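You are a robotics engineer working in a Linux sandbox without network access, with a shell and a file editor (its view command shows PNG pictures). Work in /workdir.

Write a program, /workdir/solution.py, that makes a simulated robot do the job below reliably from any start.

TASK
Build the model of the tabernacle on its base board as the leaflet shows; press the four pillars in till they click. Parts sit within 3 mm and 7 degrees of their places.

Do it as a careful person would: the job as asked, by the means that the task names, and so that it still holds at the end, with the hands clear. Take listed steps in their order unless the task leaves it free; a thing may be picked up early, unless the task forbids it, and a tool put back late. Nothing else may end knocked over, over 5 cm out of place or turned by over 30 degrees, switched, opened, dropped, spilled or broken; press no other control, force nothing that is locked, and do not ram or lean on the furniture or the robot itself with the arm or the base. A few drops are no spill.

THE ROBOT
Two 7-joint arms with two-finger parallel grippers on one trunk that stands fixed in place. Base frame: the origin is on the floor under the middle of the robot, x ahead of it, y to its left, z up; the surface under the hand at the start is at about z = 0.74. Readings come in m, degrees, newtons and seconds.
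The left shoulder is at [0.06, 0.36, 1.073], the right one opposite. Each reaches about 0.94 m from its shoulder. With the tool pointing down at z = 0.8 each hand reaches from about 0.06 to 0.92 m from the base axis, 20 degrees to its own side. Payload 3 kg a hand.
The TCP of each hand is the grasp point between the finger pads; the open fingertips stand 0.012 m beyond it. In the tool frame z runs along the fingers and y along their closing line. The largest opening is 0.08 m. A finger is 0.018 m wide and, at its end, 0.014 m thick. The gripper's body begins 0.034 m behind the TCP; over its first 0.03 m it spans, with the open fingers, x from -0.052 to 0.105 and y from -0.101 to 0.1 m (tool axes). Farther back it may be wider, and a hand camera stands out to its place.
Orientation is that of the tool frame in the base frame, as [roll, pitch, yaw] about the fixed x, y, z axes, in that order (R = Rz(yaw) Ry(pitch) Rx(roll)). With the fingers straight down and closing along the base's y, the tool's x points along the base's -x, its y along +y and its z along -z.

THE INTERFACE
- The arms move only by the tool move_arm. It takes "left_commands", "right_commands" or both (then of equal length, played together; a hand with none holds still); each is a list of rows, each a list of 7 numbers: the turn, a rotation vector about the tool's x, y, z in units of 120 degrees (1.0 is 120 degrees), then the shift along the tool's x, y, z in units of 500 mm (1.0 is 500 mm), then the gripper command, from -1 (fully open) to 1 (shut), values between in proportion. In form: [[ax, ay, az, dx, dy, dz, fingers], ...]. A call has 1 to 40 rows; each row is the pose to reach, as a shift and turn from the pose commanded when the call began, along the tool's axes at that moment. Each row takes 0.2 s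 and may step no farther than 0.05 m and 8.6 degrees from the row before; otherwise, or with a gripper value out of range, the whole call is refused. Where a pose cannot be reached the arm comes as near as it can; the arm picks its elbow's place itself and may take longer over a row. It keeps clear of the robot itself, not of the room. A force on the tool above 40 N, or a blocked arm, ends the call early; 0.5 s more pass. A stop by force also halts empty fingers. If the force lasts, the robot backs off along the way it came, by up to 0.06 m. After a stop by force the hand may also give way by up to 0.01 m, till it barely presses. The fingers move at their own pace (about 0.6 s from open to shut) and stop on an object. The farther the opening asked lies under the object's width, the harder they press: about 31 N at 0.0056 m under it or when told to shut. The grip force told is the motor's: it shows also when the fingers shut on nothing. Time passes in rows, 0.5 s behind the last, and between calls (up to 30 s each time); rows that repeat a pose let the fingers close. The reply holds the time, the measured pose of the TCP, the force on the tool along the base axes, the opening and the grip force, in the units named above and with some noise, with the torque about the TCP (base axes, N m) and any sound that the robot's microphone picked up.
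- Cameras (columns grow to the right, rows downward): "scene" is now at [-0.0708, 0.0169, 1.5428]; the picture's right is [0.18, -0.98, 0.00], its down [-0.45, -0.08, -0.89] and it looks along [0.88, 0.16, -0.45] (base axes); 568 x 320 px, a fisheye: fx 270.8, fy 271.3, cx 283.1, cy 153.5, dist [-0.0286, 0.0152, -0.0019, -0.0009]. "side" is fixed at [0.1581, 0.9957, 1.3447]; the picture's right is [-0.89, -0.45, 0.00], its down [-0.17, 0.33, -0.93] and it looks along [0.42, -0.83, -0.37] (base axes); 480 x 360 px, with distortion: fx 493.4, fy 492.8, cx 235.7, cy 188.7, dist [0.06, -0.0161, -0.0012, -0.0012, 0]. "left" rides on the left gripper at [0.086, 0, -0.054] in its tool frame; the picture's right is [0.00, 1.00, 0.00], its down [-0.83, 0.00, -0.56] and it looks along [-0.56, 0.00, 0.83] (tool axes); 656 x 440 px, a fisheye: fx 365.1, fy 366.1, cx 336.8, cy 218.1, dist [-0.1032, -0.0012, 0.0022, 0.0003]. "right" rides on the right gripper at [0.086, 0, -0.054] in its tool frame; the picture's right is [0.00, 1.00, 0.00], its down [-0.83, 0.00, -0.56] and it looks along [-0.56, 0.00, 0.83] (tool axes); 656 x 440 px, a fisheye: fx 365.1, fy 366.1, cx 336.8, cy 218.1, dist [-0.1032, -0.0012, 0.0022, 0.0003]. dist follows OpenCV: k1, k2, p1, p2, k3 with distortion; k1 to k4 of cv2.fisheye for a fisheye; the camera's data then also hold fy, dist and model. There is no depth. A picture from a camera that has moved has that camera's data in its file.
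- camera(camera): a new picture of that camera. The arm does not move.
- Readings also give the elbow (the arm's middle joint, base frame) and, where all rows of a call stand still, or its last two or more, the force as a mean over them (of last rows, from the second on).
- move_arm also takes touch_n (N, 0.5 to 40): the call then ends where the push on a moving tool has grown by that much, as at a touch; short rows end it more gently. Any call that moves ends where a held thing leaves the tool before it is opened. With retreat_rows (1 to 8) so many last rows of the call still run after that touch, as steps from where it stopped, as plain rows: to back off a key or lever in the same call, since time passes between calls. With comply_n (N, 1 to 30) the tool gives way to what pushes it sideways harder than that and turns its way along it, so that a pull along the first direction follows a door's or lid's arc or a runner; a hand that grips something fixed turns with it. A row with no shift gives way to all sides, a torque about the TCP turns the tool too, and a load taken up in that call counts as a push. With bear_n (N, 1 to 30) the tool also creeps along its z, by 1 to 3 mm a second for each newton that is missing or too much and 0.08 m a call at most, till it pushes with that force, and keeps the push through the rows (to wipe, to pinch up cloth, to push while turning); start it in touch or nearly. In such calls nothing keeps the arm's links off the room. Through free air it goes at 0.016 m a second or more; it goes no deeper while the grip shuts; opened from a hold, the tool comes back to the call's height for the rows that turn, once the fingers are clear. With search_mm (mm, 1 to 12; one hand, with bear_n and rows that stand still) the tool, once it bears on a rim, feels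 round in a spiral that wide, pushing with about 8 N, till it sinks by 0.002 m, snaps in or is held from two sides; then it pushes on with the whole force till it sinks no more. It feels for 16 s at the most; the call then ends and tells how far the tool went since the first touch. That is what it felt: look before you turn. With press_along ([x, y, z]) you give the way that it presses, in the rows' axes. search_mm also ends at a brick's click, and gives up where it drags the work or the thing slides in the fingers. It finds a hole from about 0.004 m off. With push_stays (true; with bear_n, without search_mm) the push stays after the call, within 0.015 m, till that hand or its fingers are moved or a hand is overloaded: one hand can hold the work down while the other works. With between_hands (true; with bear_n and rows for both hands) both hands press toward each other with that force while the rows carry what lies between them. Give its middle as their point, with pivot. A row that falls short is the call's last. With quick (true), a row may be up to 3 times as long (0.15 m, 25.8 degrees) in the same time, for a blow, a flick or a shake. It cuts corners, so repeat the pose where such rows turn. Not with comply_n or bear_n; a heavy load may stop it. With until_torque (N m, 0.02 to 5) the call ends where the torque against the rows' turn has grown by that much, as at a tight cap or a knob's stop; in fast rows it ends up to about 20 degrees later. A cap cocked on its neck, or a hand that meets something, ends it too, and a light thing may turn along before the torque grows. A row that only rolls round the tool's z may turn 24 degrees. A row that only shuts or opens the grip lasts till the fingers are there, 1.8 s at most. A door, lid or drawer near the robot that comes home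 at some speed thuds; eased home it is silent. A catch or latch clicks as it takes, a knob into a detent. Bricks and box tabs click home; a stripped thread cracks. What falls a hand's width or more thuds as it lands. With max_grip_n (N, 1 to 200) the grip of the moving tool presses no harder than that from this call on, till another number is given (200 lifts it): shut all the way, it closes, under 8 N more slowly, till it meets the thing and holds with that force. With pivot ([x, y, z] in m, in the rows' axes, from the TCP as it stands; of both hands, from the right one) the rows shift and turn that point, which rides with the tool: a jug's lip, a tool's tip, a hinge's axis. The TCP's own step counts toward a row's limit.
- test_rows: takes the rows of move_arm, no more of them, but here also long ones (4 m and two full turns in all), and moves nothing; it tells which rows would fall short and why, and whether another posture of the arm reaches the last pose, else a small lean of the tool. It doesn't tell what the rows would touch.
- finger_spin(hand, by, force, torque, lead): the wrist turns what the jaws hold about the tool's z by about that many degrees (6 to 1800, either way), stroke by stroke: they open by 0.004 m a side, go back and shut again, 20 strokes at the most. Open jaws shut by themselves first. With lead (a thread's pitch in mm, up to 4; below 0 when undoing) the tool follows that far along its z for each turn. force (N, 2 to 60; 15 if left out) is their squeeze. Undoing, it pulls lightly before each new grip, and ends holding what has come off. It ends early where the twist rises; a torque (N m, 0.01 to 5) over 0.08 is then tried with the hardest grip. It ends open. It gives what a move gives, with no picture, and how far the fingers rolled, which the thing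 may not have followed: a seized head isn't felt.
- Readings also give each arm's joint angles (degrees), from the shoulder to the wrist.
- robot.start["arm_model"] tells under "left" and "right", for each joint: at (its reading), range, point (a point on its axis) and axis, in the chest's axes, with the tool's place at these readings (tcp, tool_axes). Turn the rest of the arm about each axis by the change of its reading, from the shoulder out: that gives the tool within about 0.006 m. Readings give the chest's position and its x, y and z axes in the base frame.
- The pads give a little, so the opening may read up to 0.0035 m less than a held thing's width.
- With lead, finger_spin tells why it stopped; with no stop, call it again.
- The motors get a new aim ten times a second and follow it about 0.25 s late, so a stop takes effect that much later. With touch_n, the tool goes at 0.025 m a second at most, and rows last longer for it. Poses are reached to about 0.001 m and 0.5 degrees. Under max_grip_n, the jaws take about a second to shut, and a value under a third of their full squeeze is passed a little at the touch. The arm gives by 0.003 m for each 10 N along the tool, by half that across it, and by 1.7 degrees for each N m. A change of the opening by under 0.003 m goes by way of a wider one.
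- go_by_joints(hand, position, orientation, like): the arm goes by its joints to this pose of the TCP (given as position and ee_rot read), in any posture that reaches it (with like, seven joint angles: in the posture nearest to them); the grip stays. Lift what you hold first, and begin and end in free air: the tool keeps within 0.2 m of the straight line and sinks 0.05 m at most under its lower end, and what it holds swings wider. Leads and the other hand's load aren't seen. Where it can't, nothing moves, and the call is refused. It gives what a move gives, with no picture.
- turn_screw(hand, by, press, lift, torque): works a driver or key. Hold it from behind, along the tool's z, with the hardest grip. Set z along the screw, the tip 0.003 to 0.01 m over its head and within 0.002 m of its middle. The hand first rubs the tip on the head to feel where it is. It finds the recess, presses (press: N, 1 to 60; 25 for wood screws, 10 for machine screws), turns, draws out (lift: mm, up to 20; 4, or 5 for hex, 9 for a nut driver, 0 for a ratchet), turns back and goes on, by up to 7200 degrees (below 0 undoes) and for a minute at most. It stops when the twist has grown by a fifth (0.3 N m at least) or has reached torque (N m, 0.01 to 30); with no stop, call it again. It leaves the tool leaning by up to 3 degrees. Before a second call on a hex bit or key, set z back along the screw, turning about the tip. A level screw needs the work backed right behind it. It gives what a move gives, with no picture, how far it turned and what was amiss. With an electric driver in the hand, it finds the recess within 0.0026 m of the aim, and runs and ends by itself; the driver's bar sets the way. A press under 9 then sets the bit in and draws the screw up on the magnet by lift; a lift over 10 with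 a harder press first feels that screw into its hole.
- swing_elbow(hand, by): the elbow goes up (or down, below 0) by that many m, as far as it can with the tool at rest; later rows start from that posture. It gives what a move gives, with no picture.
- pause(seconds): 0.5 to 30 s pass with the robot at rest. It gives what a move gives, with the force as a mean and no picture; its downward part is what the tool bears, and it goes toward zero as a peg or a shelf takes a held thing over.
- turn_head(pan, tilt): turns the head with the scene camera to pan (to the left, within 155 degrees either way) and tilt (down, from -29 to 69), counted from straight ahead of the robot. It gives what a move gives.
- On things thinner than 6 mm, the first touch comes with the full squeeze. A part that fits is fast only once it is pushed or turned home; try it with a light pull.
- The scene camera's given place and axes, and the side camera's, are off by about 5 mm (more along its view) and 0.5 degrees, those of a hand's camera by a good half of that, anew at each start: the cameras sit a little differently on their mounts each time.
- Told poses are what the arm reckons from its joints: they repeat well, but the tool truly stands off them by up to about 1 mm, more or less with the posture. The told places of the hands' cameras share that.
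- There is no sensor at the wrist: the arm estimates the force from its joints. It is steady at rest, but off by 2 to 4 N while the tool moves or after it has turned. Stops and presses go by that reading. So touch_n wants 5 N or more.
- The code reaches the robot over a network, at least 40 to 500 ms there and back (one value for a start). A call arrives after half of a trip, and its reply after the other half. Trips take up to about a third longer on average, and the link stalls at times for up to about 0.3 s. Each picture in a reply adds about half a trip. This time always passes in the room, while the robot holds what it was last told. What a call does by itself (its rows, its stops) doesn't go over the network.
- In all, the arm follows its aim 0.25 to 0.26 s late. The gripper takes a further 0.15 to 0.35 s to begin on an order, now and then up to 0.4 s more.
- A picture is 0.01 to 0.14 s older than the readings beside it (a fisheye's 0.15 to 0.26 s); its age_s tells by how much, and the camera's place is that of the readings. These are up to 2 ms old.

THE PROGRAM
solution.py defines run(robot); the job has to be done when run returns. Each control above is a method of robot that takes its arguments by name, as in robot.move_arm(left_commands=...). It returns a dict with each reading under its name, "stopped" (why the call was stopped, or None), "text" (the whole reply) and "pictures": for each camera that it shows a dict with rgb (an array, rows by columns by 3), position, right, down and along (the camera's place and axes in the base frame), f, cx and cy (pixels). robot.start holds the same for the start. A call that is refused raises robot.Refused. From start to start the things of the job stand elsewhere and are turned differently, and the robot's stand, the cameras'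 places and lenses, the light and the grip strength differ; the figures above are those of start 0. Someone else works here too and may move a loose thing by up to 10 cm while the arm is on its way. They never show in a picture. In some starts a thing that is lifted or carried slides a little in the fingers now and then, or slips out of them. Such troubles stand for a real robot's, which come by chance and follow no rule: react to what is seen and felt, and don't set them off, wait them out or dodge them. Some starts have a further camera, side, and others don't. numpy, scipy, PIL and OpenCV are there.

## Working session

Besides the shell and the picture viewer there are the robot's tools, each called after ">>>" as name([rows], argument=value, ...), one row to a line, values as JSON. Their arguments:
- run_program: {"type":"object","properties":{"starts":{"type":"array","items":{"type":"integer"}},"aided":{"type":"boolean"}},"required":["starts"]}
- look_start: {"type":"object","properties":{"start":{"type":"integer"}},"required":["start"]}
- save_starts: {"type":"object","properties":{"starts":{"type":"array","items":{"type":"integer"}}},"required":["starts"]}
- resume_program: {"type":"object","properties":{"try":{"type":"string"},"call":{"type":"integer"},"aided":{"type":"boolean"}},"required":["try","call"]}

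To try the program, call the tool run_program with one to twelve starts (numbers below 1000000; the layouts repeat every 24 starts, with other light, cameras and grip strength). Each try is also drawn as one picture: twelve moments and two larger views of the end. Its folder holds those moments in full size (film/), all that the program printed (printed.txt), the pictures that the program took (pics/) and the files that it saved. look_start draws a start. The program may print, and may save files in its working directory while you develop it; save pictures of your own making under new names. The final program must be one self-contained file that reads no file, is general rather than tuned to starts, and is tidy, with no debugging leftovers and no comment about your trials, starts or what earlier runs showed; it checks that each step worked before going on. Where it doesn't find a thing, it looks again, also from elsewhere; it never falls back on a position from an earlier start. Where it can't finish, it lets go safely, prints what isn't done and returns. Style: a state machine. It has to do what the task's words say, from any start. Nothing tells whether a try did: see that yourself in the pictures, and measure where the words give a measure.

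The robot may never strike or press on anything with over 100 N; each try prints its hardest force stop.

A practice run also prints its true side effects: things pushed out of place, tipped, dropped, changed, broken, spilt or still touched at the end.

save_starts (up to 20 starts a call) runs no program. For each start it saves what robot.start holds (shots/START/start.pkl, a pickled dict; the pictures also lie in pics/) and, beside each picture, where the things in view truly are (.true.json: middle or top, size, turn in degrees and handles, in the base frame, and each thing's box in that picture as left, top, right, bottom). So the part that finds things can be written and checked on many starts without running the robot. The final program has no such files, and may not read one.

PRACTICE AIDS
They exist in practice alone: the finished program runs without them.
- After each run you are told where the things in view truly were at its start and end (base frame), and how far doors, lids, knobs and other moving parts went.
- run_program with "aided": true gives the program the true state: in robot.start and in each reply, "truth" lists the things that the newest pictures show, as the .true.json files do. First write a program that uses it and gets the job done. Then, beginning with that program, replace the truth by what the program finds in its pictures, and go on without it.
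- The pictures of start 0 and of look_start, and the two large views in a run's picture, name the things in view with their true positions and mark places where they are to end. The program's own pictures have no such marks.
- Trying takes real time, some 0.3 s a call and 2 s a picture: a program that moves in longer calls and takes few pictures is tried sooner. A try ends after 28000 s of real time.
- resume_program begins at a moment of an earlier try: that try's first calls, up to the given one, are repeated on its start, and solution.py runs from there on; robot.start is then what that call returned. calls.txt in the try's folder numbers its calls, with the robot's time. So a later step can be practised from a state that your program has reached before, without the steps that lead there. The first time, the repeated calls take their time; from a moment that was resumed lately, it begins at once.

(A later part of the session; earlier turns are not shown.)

View /workdir/v/a.png

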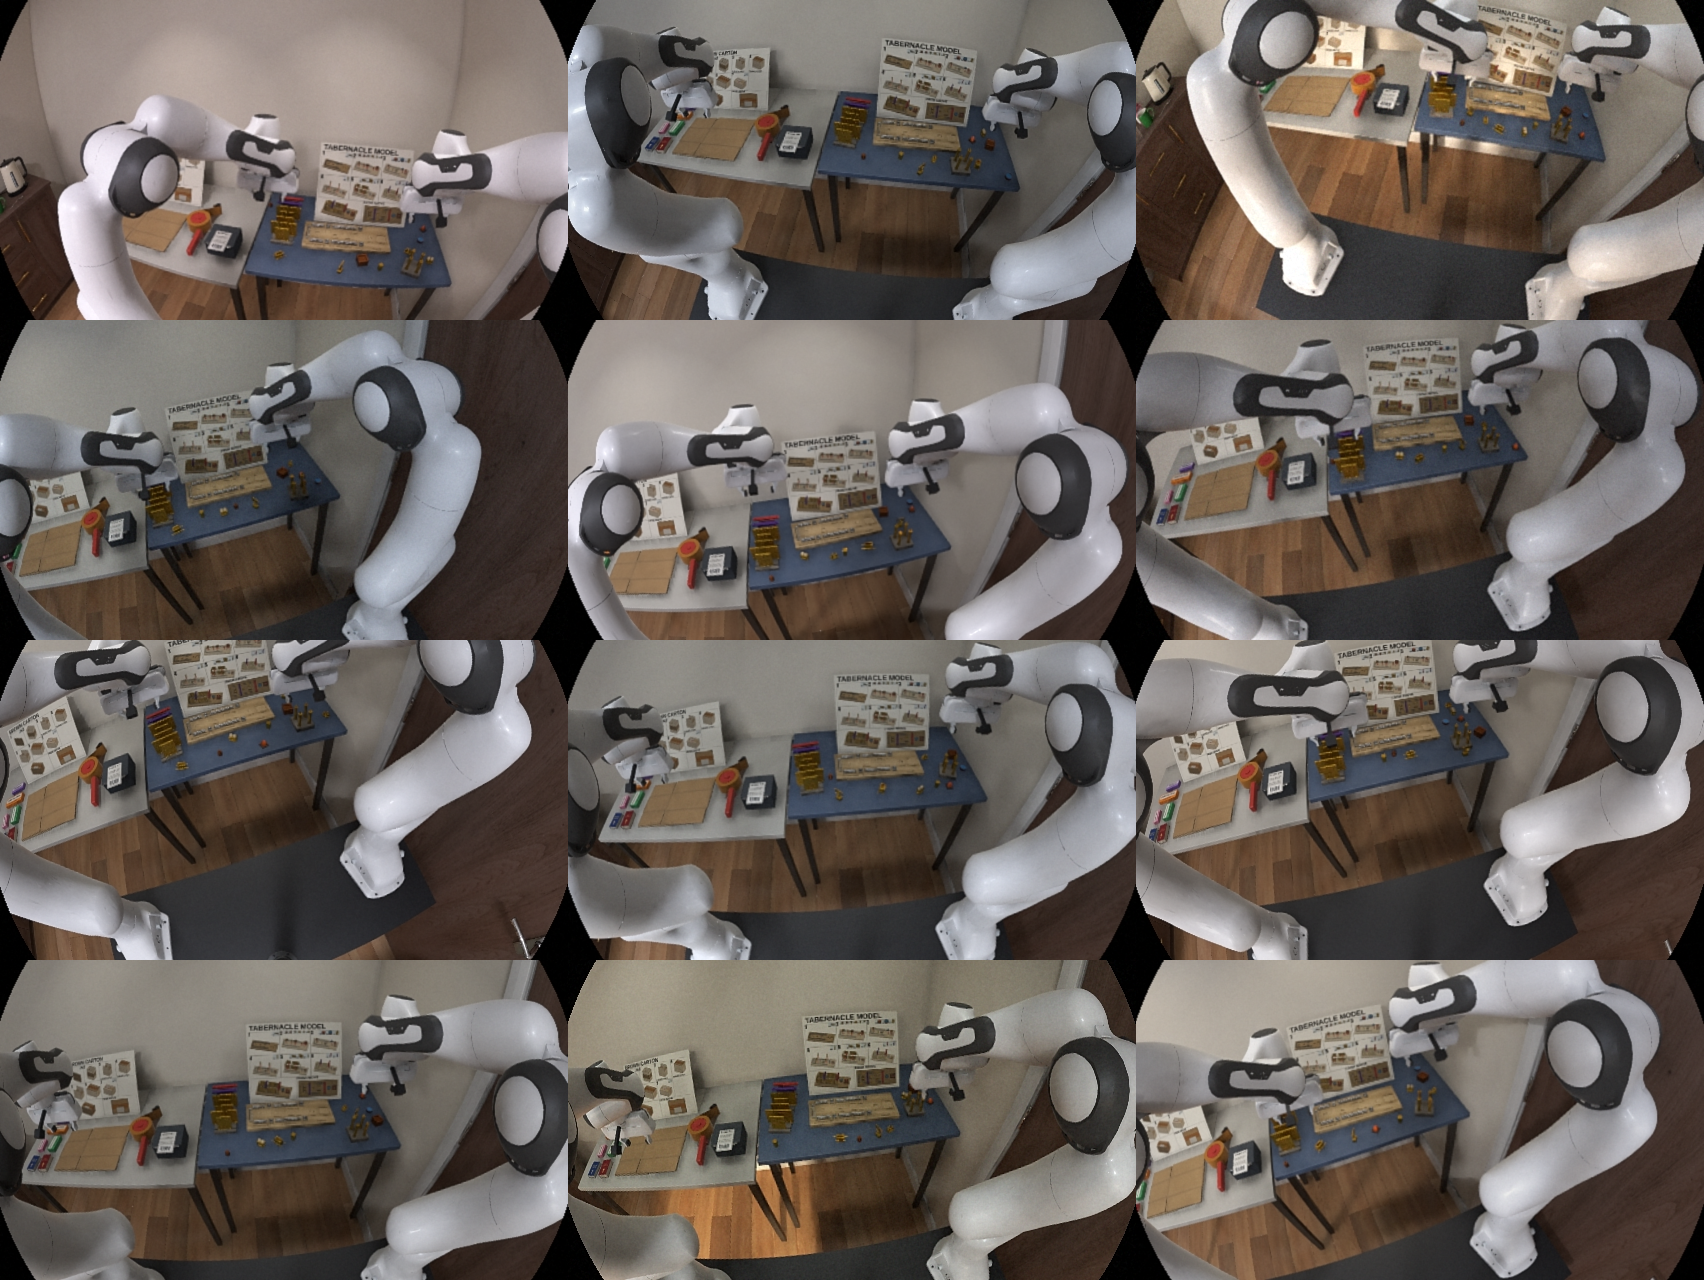

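```bash
cd /workdir; mkdir -p dev; cat > dev/base.py <<'E'
import numpy as np, cv2, pickle, time
from scipy.spatial.transform import Rotation as Rot
np.set_printoptions(precision=4, suppress=True, linewidth=200)
def rpy(R): return list(Rot.from_matrix(R).as_euler('xyz',degrees=True))
def R_of(e): return Rot.from_euler('xyz',e,degrees=True).as_matrix()
def Rz(a): return Rot.from_euler('z',a,degrees=True).as_matrix()
def Ry(a): return Rot.from_euler('y',a,degrees=True).as_matrix()
def Rx(a): return Rot.from_euler('x',a,degrees=True).as_matrix()
DOWN=np.diag([-1.,1,-1])
CAM=np.array([0.086,0,-0.054])
class Arm:
    def __init__(s,robot,side):
        s.r=robot; s.side=side; s.g=-1.; s.take(robot.start); s.sync()
    def take(s,rep):
        s.rep=rep; s.p=np.array(rep[s.side+'_position']); s.R=R_of(rep[s.side+'_ee_rot'])
        s.F=np.array(rep[s.side+'_ft_force']); s.gap=rep[s.side+'_finger_gap']
    def sync(s): s.cp=s.p.copy(); s.cR=s.R.copy()
    def move(s,p,R=None,g=None,step=0.04,astep=8,hold=0,**kw):
        p=np.array(p,float); R=s.cR if R is None else R
        if g is not None: s.g=g
        while True:
            d=s.cR.T@(p-s.cp); rv=Rot.from_matrix(s.cR.T@R).as_rotvec(degrees=True)
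            n=max(1,int(np.ceil(max(np.linalg.norm(d)/step,np.linalg.norm(rv)/astep))))
            m=min(n,40-hold)
            rows=[list(rv*(k/n)/120)+list(d*(k/n)/0.5)+[s.g] for k in range(1,m+1)]
            rows+= [rows[-1]]*hold
            rep=s.r.move_arm(**{s.side+'_commands':[[float(x) for x in r] for r in rows]},**kw)
            s.take(rep)
            if rep['stopped']:
                print('stopped',rep['stopped']); s.sync(); return rep
            s.cp=s.cp+s.cR@d*(m/n); s.cR=s.cR@Rot.from_rotvec(rv*m/n,degrees=True).as_matrix()
            if m==n: return rep
    def look(s,campos,pitch=0,yaw=0):
        # pitch: tool tilt forward from straight down
        R=Rz(yaw)@Ry(-pitch)@DOWN
        return s.move(np.array(campos)-R@CAM,R)
E
cat > dev/e1.py <<'E'
def run(robot):
    R=Arm(robot,'right'); L=Arm(robot,'left')
    t=time.time()
    L.move([0.5,0.45,1.05])
    print(time.time()-t, list(L.rep['pictures'])); print(L.rep['text'])
    for c in [(0.66,-0.108,1.02),(0.75,-0.03,1.06),(0.75,-0.108,1.06),(0.75,-0.19,1.06),(0.75,-0.19,0.99),(0.75,-0.108,0.99),(0.75,-0.03,0.99),(0.73,-0.03,0.92),(0.73,-0.108,0.92),(0.73,-0.19,0.92)]:
        rep=R.look(c,pitch=34)
        print(c,R.p,time.time()-t,list(rep['pictures']))
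    print(rep['text'])
    for c in [(0.70,-0.2,0.95),(0.70,-0.108,0.95),(0.70,0,0.95)]:
        rep=R.look(c,pitch=-20)
        print(c,R.p,time.time()-t,list(rep['pictures']))
E
cat dev/base.py dev/e1.py > solution.py
```

```text
(no output)
```

>>> run_program(starts=[0], aided=true)

```text
start 0: the program ran to its end; ended at 21 s after 14 calls; force stops 0; side effects: none; picture: runs/004_start0/film.png
truly, at the start (base frame, m): model base board middle [0.755, -0.108, 0.755], turned -90.0 degrees; model ark middle [0.616, 0.153, 0.752], turned 39.0 degrees; winged ark lid middle [0.691, -0.37, 0.753], turned 150.0 degrees; incense altar middle [0.599, -0.239, 0.757], turned 27.0 degrees; showbread table middle [0.639, -0.458, 0.756], turned 73.0 degrees; seven-branched lampstand middle [0.576, -0.084, 0.764], turned -27.0 degrees; laver foot middle [0.928, 0.254, 0.753], turned 10.0 degrees; laver basin middle [0.763, -0.443, 0.749], turned -139.0 degrees; bronze altar middle [0.63, -0.169, 0.757], turned -167.0 degrees; fire grate middle [0.842, -0.477, 0.754], turned 120.0 degrees; end wall panel middle [0.771, 0.156, 0.783], turned -91.0 degrees; short wall panel middle [0.701, 0.157, 0.783], turned -91.0 degrees; short wall panel middle [0.806, 0.155, 0.783], turned -91.0 degrees; long wall panel middle [0.736, 0.156, 0.783], turned -91.0 degrees; long wall panel middle [0.841, 0.154, 0.783], turned -91.0 degrees; purple veil panel middle [0.876, 0.154, 0.78], turned -91.0 degrees
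truly, at the end (base frame, m): model base board middle [0.755, -0.108, 0.755], turned -90.0 degrees; model ark middle [0.616, 0.153, 0.752], turned 39.0 degrees; winged ark lid middle [0.691, -0.37, 0.753], turned 150.0 degrees; incense altar middle [0.599, -0.239, 0.757], turned 27.0 degrees; showbread table middle [0.639, -0.458, 0.756], turned 73.0 degrees; seven-branched lampstand middle [0.576, -0.084, 0.764], turned -27.0 degrees; laver foot middle [0.928, 0.254, 0.753], turned 10.0 degrees; laver basin middle [0.763, -0.443, 0.749], turned -139.0 degrees; bronze altar middle [0.63, -0.169, 0.757], turned -167.0 degrees; fire grate middle [0.842, -0.477, 0.754], turned 120.0 degrees; end wall panel middle [0.771, 0.156, 0.783], turned -91.0 degrees; short wall panel middle [0.701, 0.157, 0.783], turned -91.0 degrees; short wall panel middle [0.806, 0.155, 0.783], turned -91.0 degrees; long wall panel middle [0.736, 0.156, 0.783], turned -91.0 degrees; long wall panel middle [0.841, 0.154, 0.783], turned -91.0 degrees; purple veil panel middle [0.876, 0.154, 0.78], turned -91.0 degrees
0.9891047477722168 []
t: 2.3
left_position: [0.4994, 0.45, 1.0504]
left_ee_rot: [-180.0, 0.1, -180.0]
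left_ft_force: [-1.0, 0.0, -0.2]
left_moment: [0.11, -0.1, -0.23]
left_finger_gap: 0.0801
left_gripper_force: 0.1
left_joint angles: [-3.5, -15.8, -7.8, 139.0, -2.5, 56.5, -9.6]
left_elbow: [0.0519, 0.371, 1.3991]
right_position: [0.5405, -0.3128, 1.0514]
right_ee_rot: [-180.0, 0.0, -179.9]
right_ft_force: [1.0, 0.6, -0.1]
right_moment: [-0.16, 0.04, -0.09]
right_finger_gap: 0.0801
right_gripper_force: 0.0
right_joint angles: [1.3, -9.7, 4.2, 132.7, 0.8, 57.1, 4.9]
right_elbow: [0.0878, -0.353, 1.398]
left joints allow a turn about the tool's z of: [240.0, -130.0]
chest position: [-0.0002, 0.0001, 1.073]
chest axes: [[1.0, 0.0002, 0.0001], [-0.0002, 1.0, 0.0], [-0.0001, 0.0, 1.0]]
head pan, tilt: [10.3, 27.0]
(0.66, -0.108, 1.02) [ 0.7616 -0.1077  1.0241] 1.8160021305084229 []
(0.75, -0.03, 1.06) [ 0.851  -0.0306  1.0636] 2.345179557800293 []
(0.75, -0.108, 1.06) [ 0.8522 -0.1066  1.0622] 3.363004207611084 []
(0.75, -0.19, 1.06) [ 0.8512 -0.1889  1.0634] 3.9117188453674316 []
(0.75, -0.19, 0.99) [ 0.852  -0.1889  0.994 ] 4.309164047241211 []
(0.75, -0.108, 0.99) [ 0.8517 -0.109   0.9943] 5.014077186584473 []
(0.75, -0.03, 0.99) [ 0.8515 -0.0305  0.9937] 5.7882044315338135 []
(0.73, -0.03, 0.92) [ 0.8314 -0.0298  0.9238] 6.243415355682373 []
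(0.73, -0.108, 0.92) [ 0.8318 -0.1082  0.9237] 6.641443729400635 []
(0.73, -0.19, 0.92) [ 0.831  -0.1896  0.9236] 7.104916334152222 []
t: 16.4
left_position: [0.4997, 0.45, 1.05]
left_ee_rot: [-180.0, 0.1, -180.0]
left_ft_force: [-0.8, 0.3, 1.9]
left_moment: [0.0, -0.06, -0.1]
left_finger_gap: 0.0801
left_gripper_force: 0.1
left_joint angles: [-3.5, -15.7, -7.7, 139.0, -2.5, 56.5, -9.5]
left_elbow: [0.0519, 0.371, 1.3991]
right_position: [0.831, -0.1896, 0.9236]
right_ee_rot: [179.8, 34.0, 179.9]
right_ft_force: [0.0, 0.2, 1.8]
right_moment: [-0.12, -0.04, -0.25]
right_finger_gap: 0.0801
right_gripper_force: 0.1
right_joint angles: [9.5, 41.3, 2.1, 91.6, -28.4, 15.2, 36.1]
right_elbow: [0.3259, -0.3119, 1.2559]
right joints allow a turn about the tool's z of: [140.0, -260.0]
chest position: [-0.0002, 0.0004, 1.073]
chest axes: [[1.0, -0.0001, 0.0001], [0.0001, 1.0, -0.0003], [-0.0001, 0.0003, 1.0]]
head pan, tilt: [10.3, 27.0]
(0.7, -0.2, 0.95) [ 0.7623 -0.1997  0.8701] 8.065738439559937 []
(0.7, -0.108, 0.95) [ 0.7605 -0.1393  0.8701] 8.957897424697876 []
(0.7, 0, 0.95) [ 0.7596 -0.1367  0.87  ] 9.404878377914429 []
```

```bash
cd /workdir; cat > dev/e1.py <<'E'
def run(robot):
    R=Arm(robot,'right'); L=Arm(robot,'left')
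    t=time.time()
    L.move([0.5,0.45,1.05])
    for c in [(0.66,-0.108,1.02),(0.77,-0.03,1.06),(0.77,-0.108,1.06),(0.77,-0.19,1.06),(0.76,-0.19,0.99),(0.76,-0.108,0.99),(0.76,-0.03,0.99),(0.74,-0.03,0.91),(0.74,-0.108,0.91),(0.74,-0.19,0.91)]:
        rep=R.look(c,pitch=34)
        rep=robot.camera(camera='right')
        print(c,R.p,time.time()-t,list(rep['pictures']))
    print(rep['text']); print(rep.keys()); print(rep['truth'])
    for c in [(0.66,-0.2,0.91),(0.66,-0.108,0.91),(0.66,-0.02,0.91)]:
        rep=R.look(c,pitch=0)
        print(rep['text'])
        rep=robot.camera(camera='right')
        print(c,R.p,time.time()-t,list(rep['pictures']))
E
cat dev/base.py dev/e1.py > solution.py; ls runs/004_start0 runs/004_start0/*; cat runs/004_start0/calls.txt
```

```text
runs/004_start0/calls.txt
runs/004_start0/film.png
runs/004_start0/printed.txt
runs/004_start0/solution.py

runs/004_start0:
calls.txt
film
film.png
pics
printed.txt
solution.py

runs/004_start0/film:
00_0s.png
01_0s.png
02_6s.png
03_6s.png
04_6s.png
05_12s.png
06_12s.png
07_19s.png
08_19s.png
09_19s.png
10_21s.png
11_21s.png

runs/004_start0/pics:
000_left.json
000_left.png
000_right.json
000_right.png
000_scene.json
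000_scene.png
000_side.json
000_side.png
1 2.3 s move_arm
2 4.5 s move_arm
3 5.9 s move_arm
4 7.6 s move_arm
5 9.0 s move_arm
6 9.9 s move_arm
7 11.9 s move_arm
8 13.0 s move_arm
9 14.2 s move_arm
10 15.2 s move_arm
11 16.4 s move_arm
12 19.1 s move_arm
13 20.5 s move_arm
14 21.4 s move_arm
```

>>> run_program(starts=[0], aided=true)

```text
start 0: the program ran to its end; ended at 21 s after 27 calls; force stops 0; side effects: none; picture: runs/005_start0/film.png
truly, at the start (base frame, m): model base board middle [0.755, -0.108, 0.755], turned -90.0 degrees; model ark middle [0.616, 0.153, 0.752], turned 39.0 degrees; winged ark lid middle [0.691, -0.37, 0.753], turned 150.0 degrees; incense altar middle [0.599, -0.239, 0.757], turned 27.0 degrees; showbread table middle [0.639, -0.458, 0.756], turned 73.0 degrees; seven-branched lampstand middle [0.576, -0.084, 0.764], turned -27.0 degrees; laver foot middle [0.928, 0.254, 0.753], turned 10.0 degrees; laver basin middle [0.763, -0.443, 0.749], turned -139.0 degrees; bronze altar middle [0.63, -0.169, 0.757], turned -167.0 degrees; fire grate middle [0.842, -0.477, 0.754], turned 120.0 degrees; end wall panel middle [0.771, 0.156, 0.783], turned -91.0 degrees; short wall panel middle [0.701, 0.157, 0.783], turned -91.0 degrees; short wall panel middle [0.806, 0.155, 0.783], turned -91.0 degrees; long wall panel middle [0.736, 0.156, 0.783], turned -91.0 degrees; long wall panel middle [0.841, 0.154, 0.783], turned -91.0 degrees; purple veil panel middle [0.876, 0.154, 0.78], turned -91.0 degrees
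truly, at the end (base frame, m): model base board middle [0.755, -0.108, 0.755], turned -90.0 degrees; model ark middle [0.616, 0.153, 0.752], turned 39.0 degrees; winged ark lid middle [0.691, -0.37, 0.753], turned 150.0 degrees; incense altar middle [0.599, -0.239, 0.757], turned 27.0 degrees; showbread table middle [0.639, -0.458, 0.756], turned 73.0 degrees; seven-branched lampstand middle [0.576, -0.084, 0.764], turned -27.0 degrees; laver foot middle [0.928, 0.254, 0.753], turned 10.0 degrees; laver basin middle [0.763, -0.443, 0.749], turned -139.0 degrees; bronze altar middle [0.63, -0.169, 0.757], turned -167.0 degrees; fire grate middle [0.842, -0.477, 0.754], turned 120.0 degrees; end wall panel middle [0.771, 0.156, 0.783], turned -91.0 degrees; short wall panel middle [0.701, 0.157, 0.783], turned -91.0 degrees; short wall panel middle [0.806, 0.155, 0.783], turned -91.0 degrees; long wall panel middle [0.736, 0.156, 0.783], turned -91.0 degrees; long wall panel middle [0.841, 0.154, 0.783], turned -91.0 degrees; purple veil panel middle [0.876, 0.154, 0.78], turned -91.0 degrees
ment: [0.04, -0.09, -0.07]
left_finger_gap: 0.0801
left_gripper_force: 0.0
left_joint angles: [-3.5, -15.8, -7.7, 139.0, -2.5, 56.5, -9.5]
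left_elbow: [0.0519, 0.371, 1.3991]
right_position: [0.746, -0.2007, 0.8564]
right_ee_rot: [-179.8, 0.1, -180.0]
right_ft_force: [0.2, -0.4, 0.9]
right_moment: [-0.08, -0.01, -0.18]
right_finger_gap: 0.0801
right_gripper_force: 0.1
right_joint angles: [0.8, 43.0, 15.0, 88.9, -13.6, 49.8, 20.7]
right_elbow: [0.333, -0.3349, 1.2499]
right joints allow a turn about the tool's z of: [130.0, -250.0]
chest position: [-0.0001, 0.0001, 1.073]
chest axes: [[1.0, 0.0, -0.0001], [0.0, 1.0, 0.0], [0.0001, 0.0, 1.0]]
head pan, tilt: [10.3, 27.0]
(0.66, -0.2, 0.91) [ 0.746  -0.2007  0.8564] 16.880001306533813 ['right']
t: 19.4
left_position: [0.4997, 0.4496, 1.0502]
left_ee_rot: [179.9, 0.1, -180.0]
left_ft_force: [-2.0, -2.3, 0.2]
left_moment: [0.19, -0.2, -0.13]
left_finger_gap: 0.0801
left_gripper_force: 0.1
left_joint angles: [-3.5, -15.8, -7.7, 139.0, -2.6, 56.5, -9.5]
left_elbow: [0.0519, 0.371, 1.3991]
right_position: [0.7465, -0.1082, 0.8556]
right_ee_rot: [-179.7, 0.0, 179.9]
right_ft_force: [1.7, 0.6, -0.4]
right_moment: [-0.11, 0.19, -0.05]
right_finger_gap: 0.0801
right_gripper_force: 0.0
right_joint angles: [9.0, 48.1, 14.9, 79.8, -14.1, 54.0, 27.6]
right_elbow: [0.3422, -0.294, 1.2249]
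right joints allow a turn about the tool's z of: [110.0, -250.0]
chest position: [0.0, -0.0001, 1.073]
chest axes: [[1.0, 0.0, -0.0001], [0.0, 1.0, 0.0002], [0.0001, -0.0002, 1.0]]
head pan, tilt: [10.3, 27.0]
(0.66, -0.108, 0.91) [ 0.7465 -0.1082  0.8556] 18.128418684005737 ['right']
t: 20.7
left_position: [0.4997, 0.4498, 1.0501]
left_ee_rot: [179.9, 0.1, -180.0]
left_ft_force: [-2.0, -1.0, 1.2]
left_moment: [0.14, -0.2, -0.03]
left_finger_gap: 0.0801
left_gripper_force: 0.0
left_joint angles: [-3.5, -15.8, -7.7, 139.0, -2.6, 56.5, -9.5]
left_elbow: [0.0519, 0.371, 1.3991]
right_position: [0.746, -0.0201, 0.8566]
right_ee_rot: [-179.7, 0.0, -180.0]
right_ft_force: [1.8, 1.5, -0.7]
right_moment: [-0.18, 0.06, -0.03]
right_finger_gap: 0.0801
right_gripper_force: 0.1
right_joint angles: [16.1, 56.0, 16.2, 65.5, -15.8, 60.6, 33.3]
right_elbow: [0.348, -0.253, 1.1842]
right joints allow a turn about the tool's z of: [100.0, -250.0]
chest position: [-0.0001, 0.0, 1.073]
chest axes: [[1.0, 0.0, 0.0], [0.0, 1.0, 0.0001], [0.0, -0.0001, 1.0]]
head pan, tilt: [10.3, 27.0]
(0.66, -0.02, 0.91) [ 0.746  -0.0201  0.8566] 19.462512731552124 ['right']
```

```bash
cd /workdir; ls runs/005_start0/pics; cat > up.py <<'E'
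import sys,cv2,numpy as np
# up.py out scale rot180 file [x0 y0 x1 y1]
im=cv2.imread(sys.argv[4]); sc=float(sys.argv[2])
if len(sys.argv)>5:
    x0,y0,x1,y1=map(int,sys.argv[5:9]); im=im[y0:y1,x0:x1]
if sys.argv[3]=='1': im=im[::-1,::-1]
cv2.imwrite(sys.argv[1],cv2.resize(im,None,fx=sc,fy=sc,interpolation=cv2.INTER_CUBIC))
E
python3 up.py v/a.png 2.5 1 runs/005_start0/pics/001_right.png
```

```text
000_left.json
000_left.png
000_right.json
000_right.png
000_scene.json
000_scene.png
000_side.json
000_side.png
003_right.json
003_right.png
006_right.json
006_right.png
008_right.json
008_right.png
010_right.json
010_right.png
012_right.json
012_right.png
015_right.json
015_right.png
017_right.json
017_right.png
019_right.json
019_right.png
021_right.json
021_right.png
024_right.json
024_right.png
026_right.json
026_right.png
028_right.json
028_right.png
030_right.json
030_right.png[ WARN:0@0.007] global loadsave.cpp:275 findDecoder imread_('runs/005_start0/pics/001_right.png'): can't open/read file: check file path/integrity
Traceback (most recent call last):
  File "/workdir/up.py", line 6, in <module>
    if sys.argv[3]=='1': im=im[::-1,::-1]
                            ~~^^^^^^^^^^^
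TypeError: 'NoneType' object is not subscriptable
```

View /workdir/v/a.png

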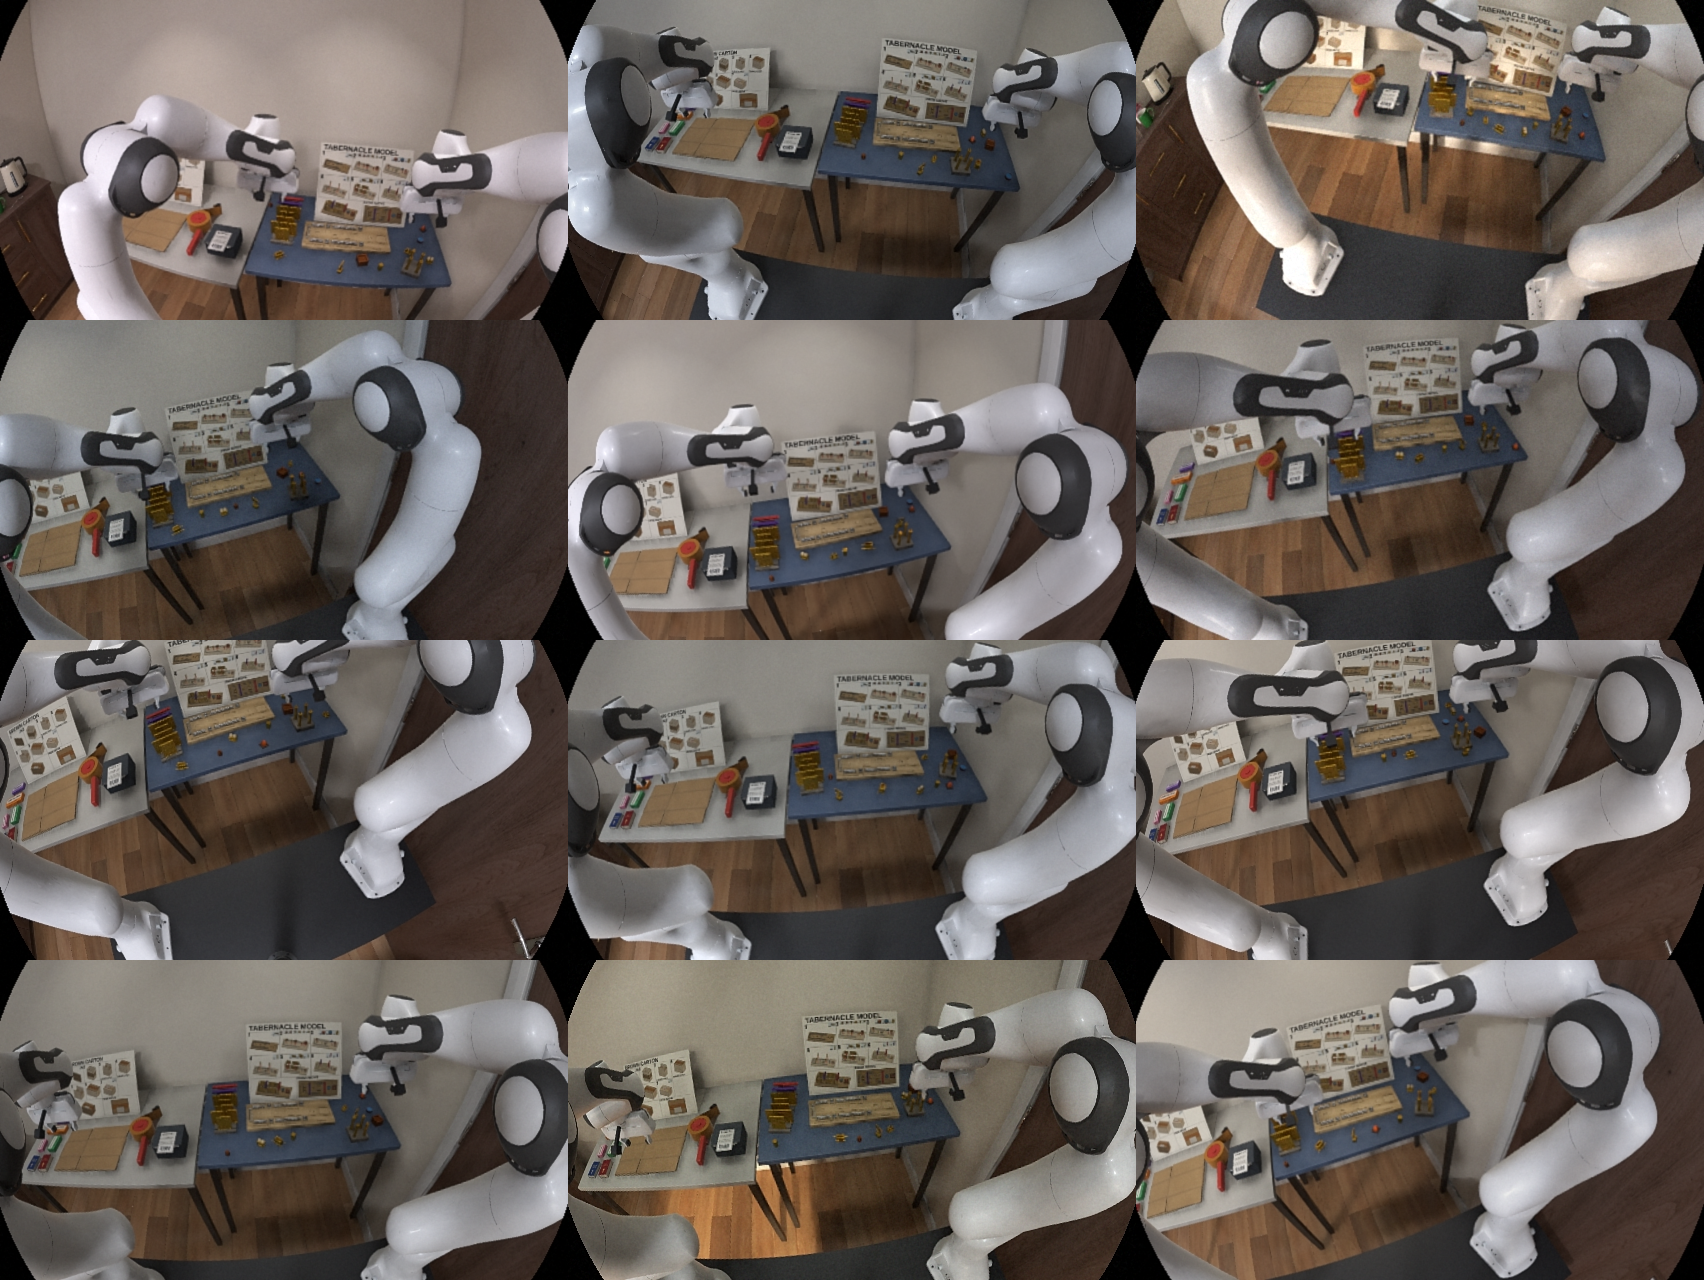

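```bash
cd /workdir; python3 up.py v/a.png 2.2 1 runs/005_start0/pics/003_right.png; python3 up.py v/b.png 2.2 1 runs/005_start0/pics/008_right.png
```

```text
(no output)
```

View /workdir/v/a.png

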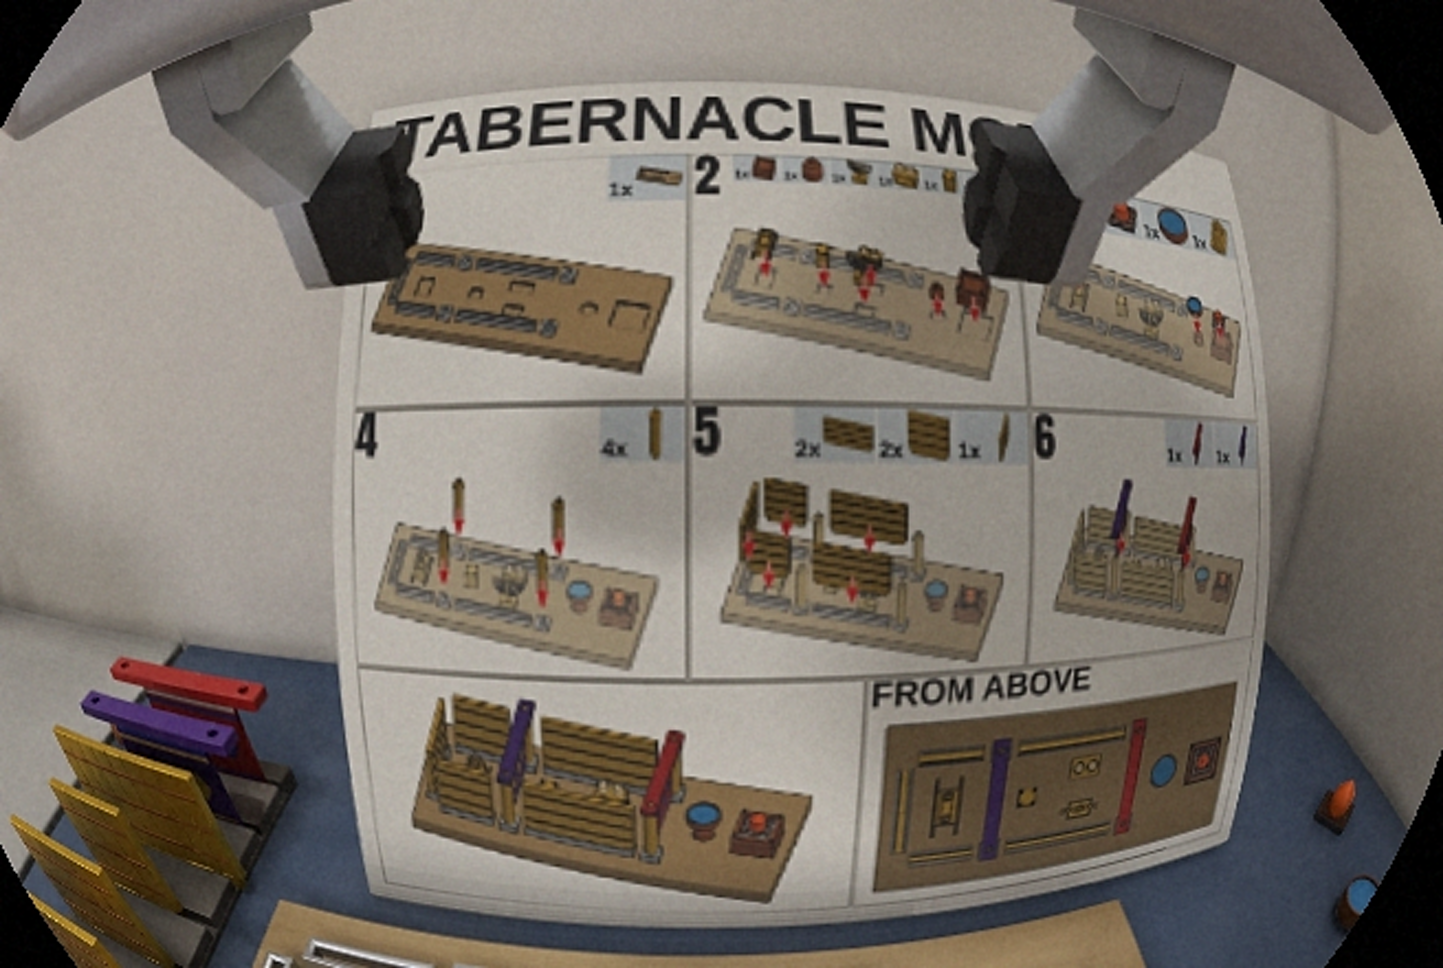

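View /workdir/v/b.png

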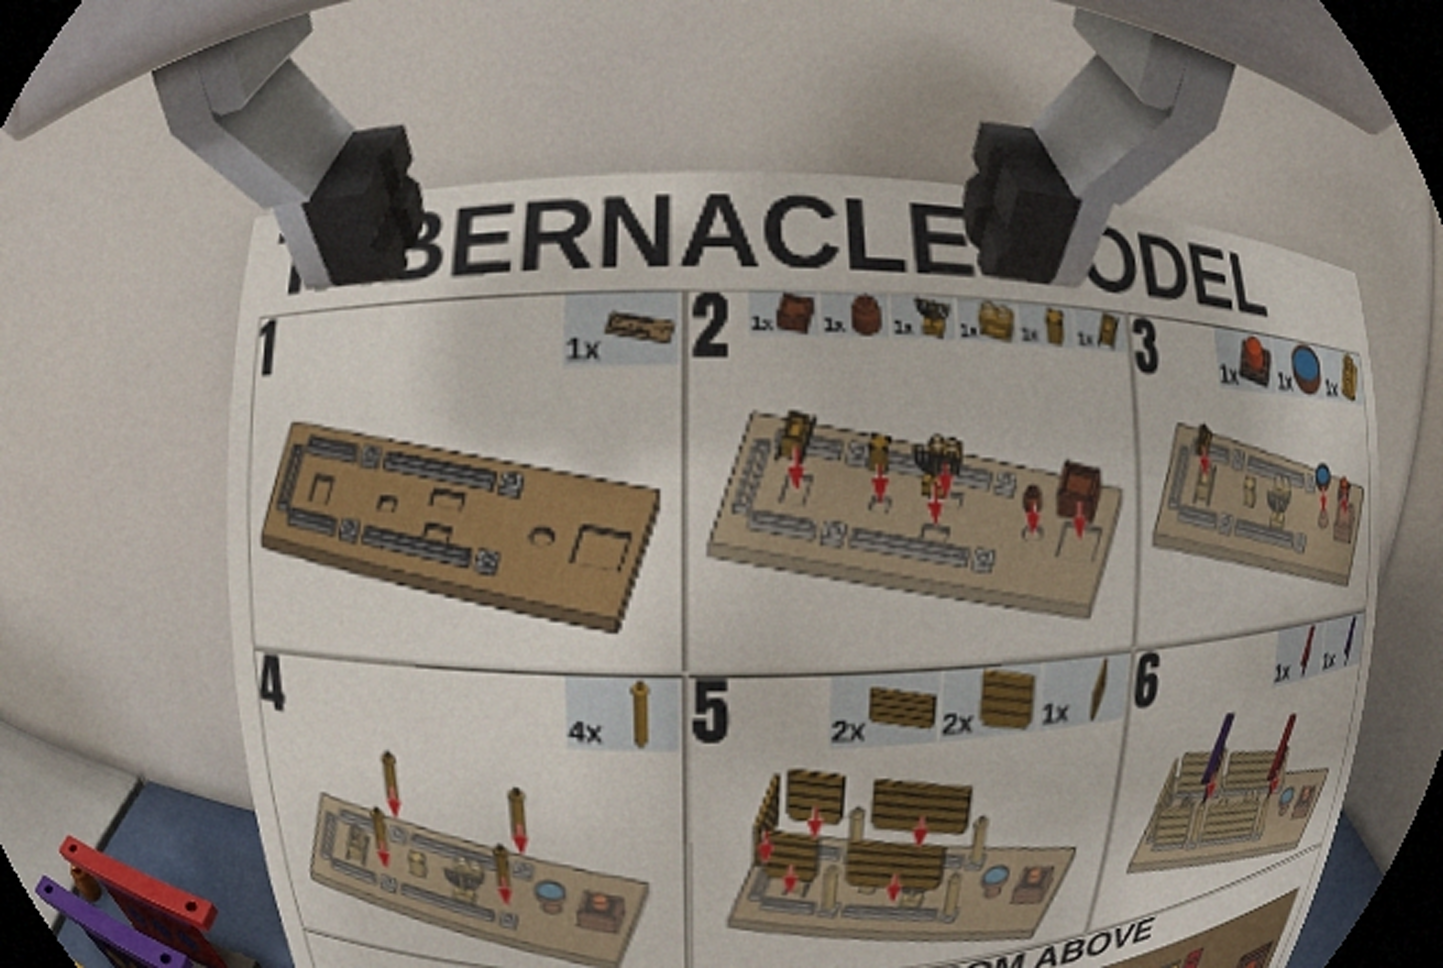

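```bash
cd /workdir; python3 up.py v/a.png 2.4 1 runs/005_start0/pics/024_right.png; python3 up.py v/b.png 2.4 1 runs/005_start0/pics/028_right.png; python3 up.py v/c.png 2.4 1 runs/005_start0/pics/019_right.png
```

```text
(no output)
```

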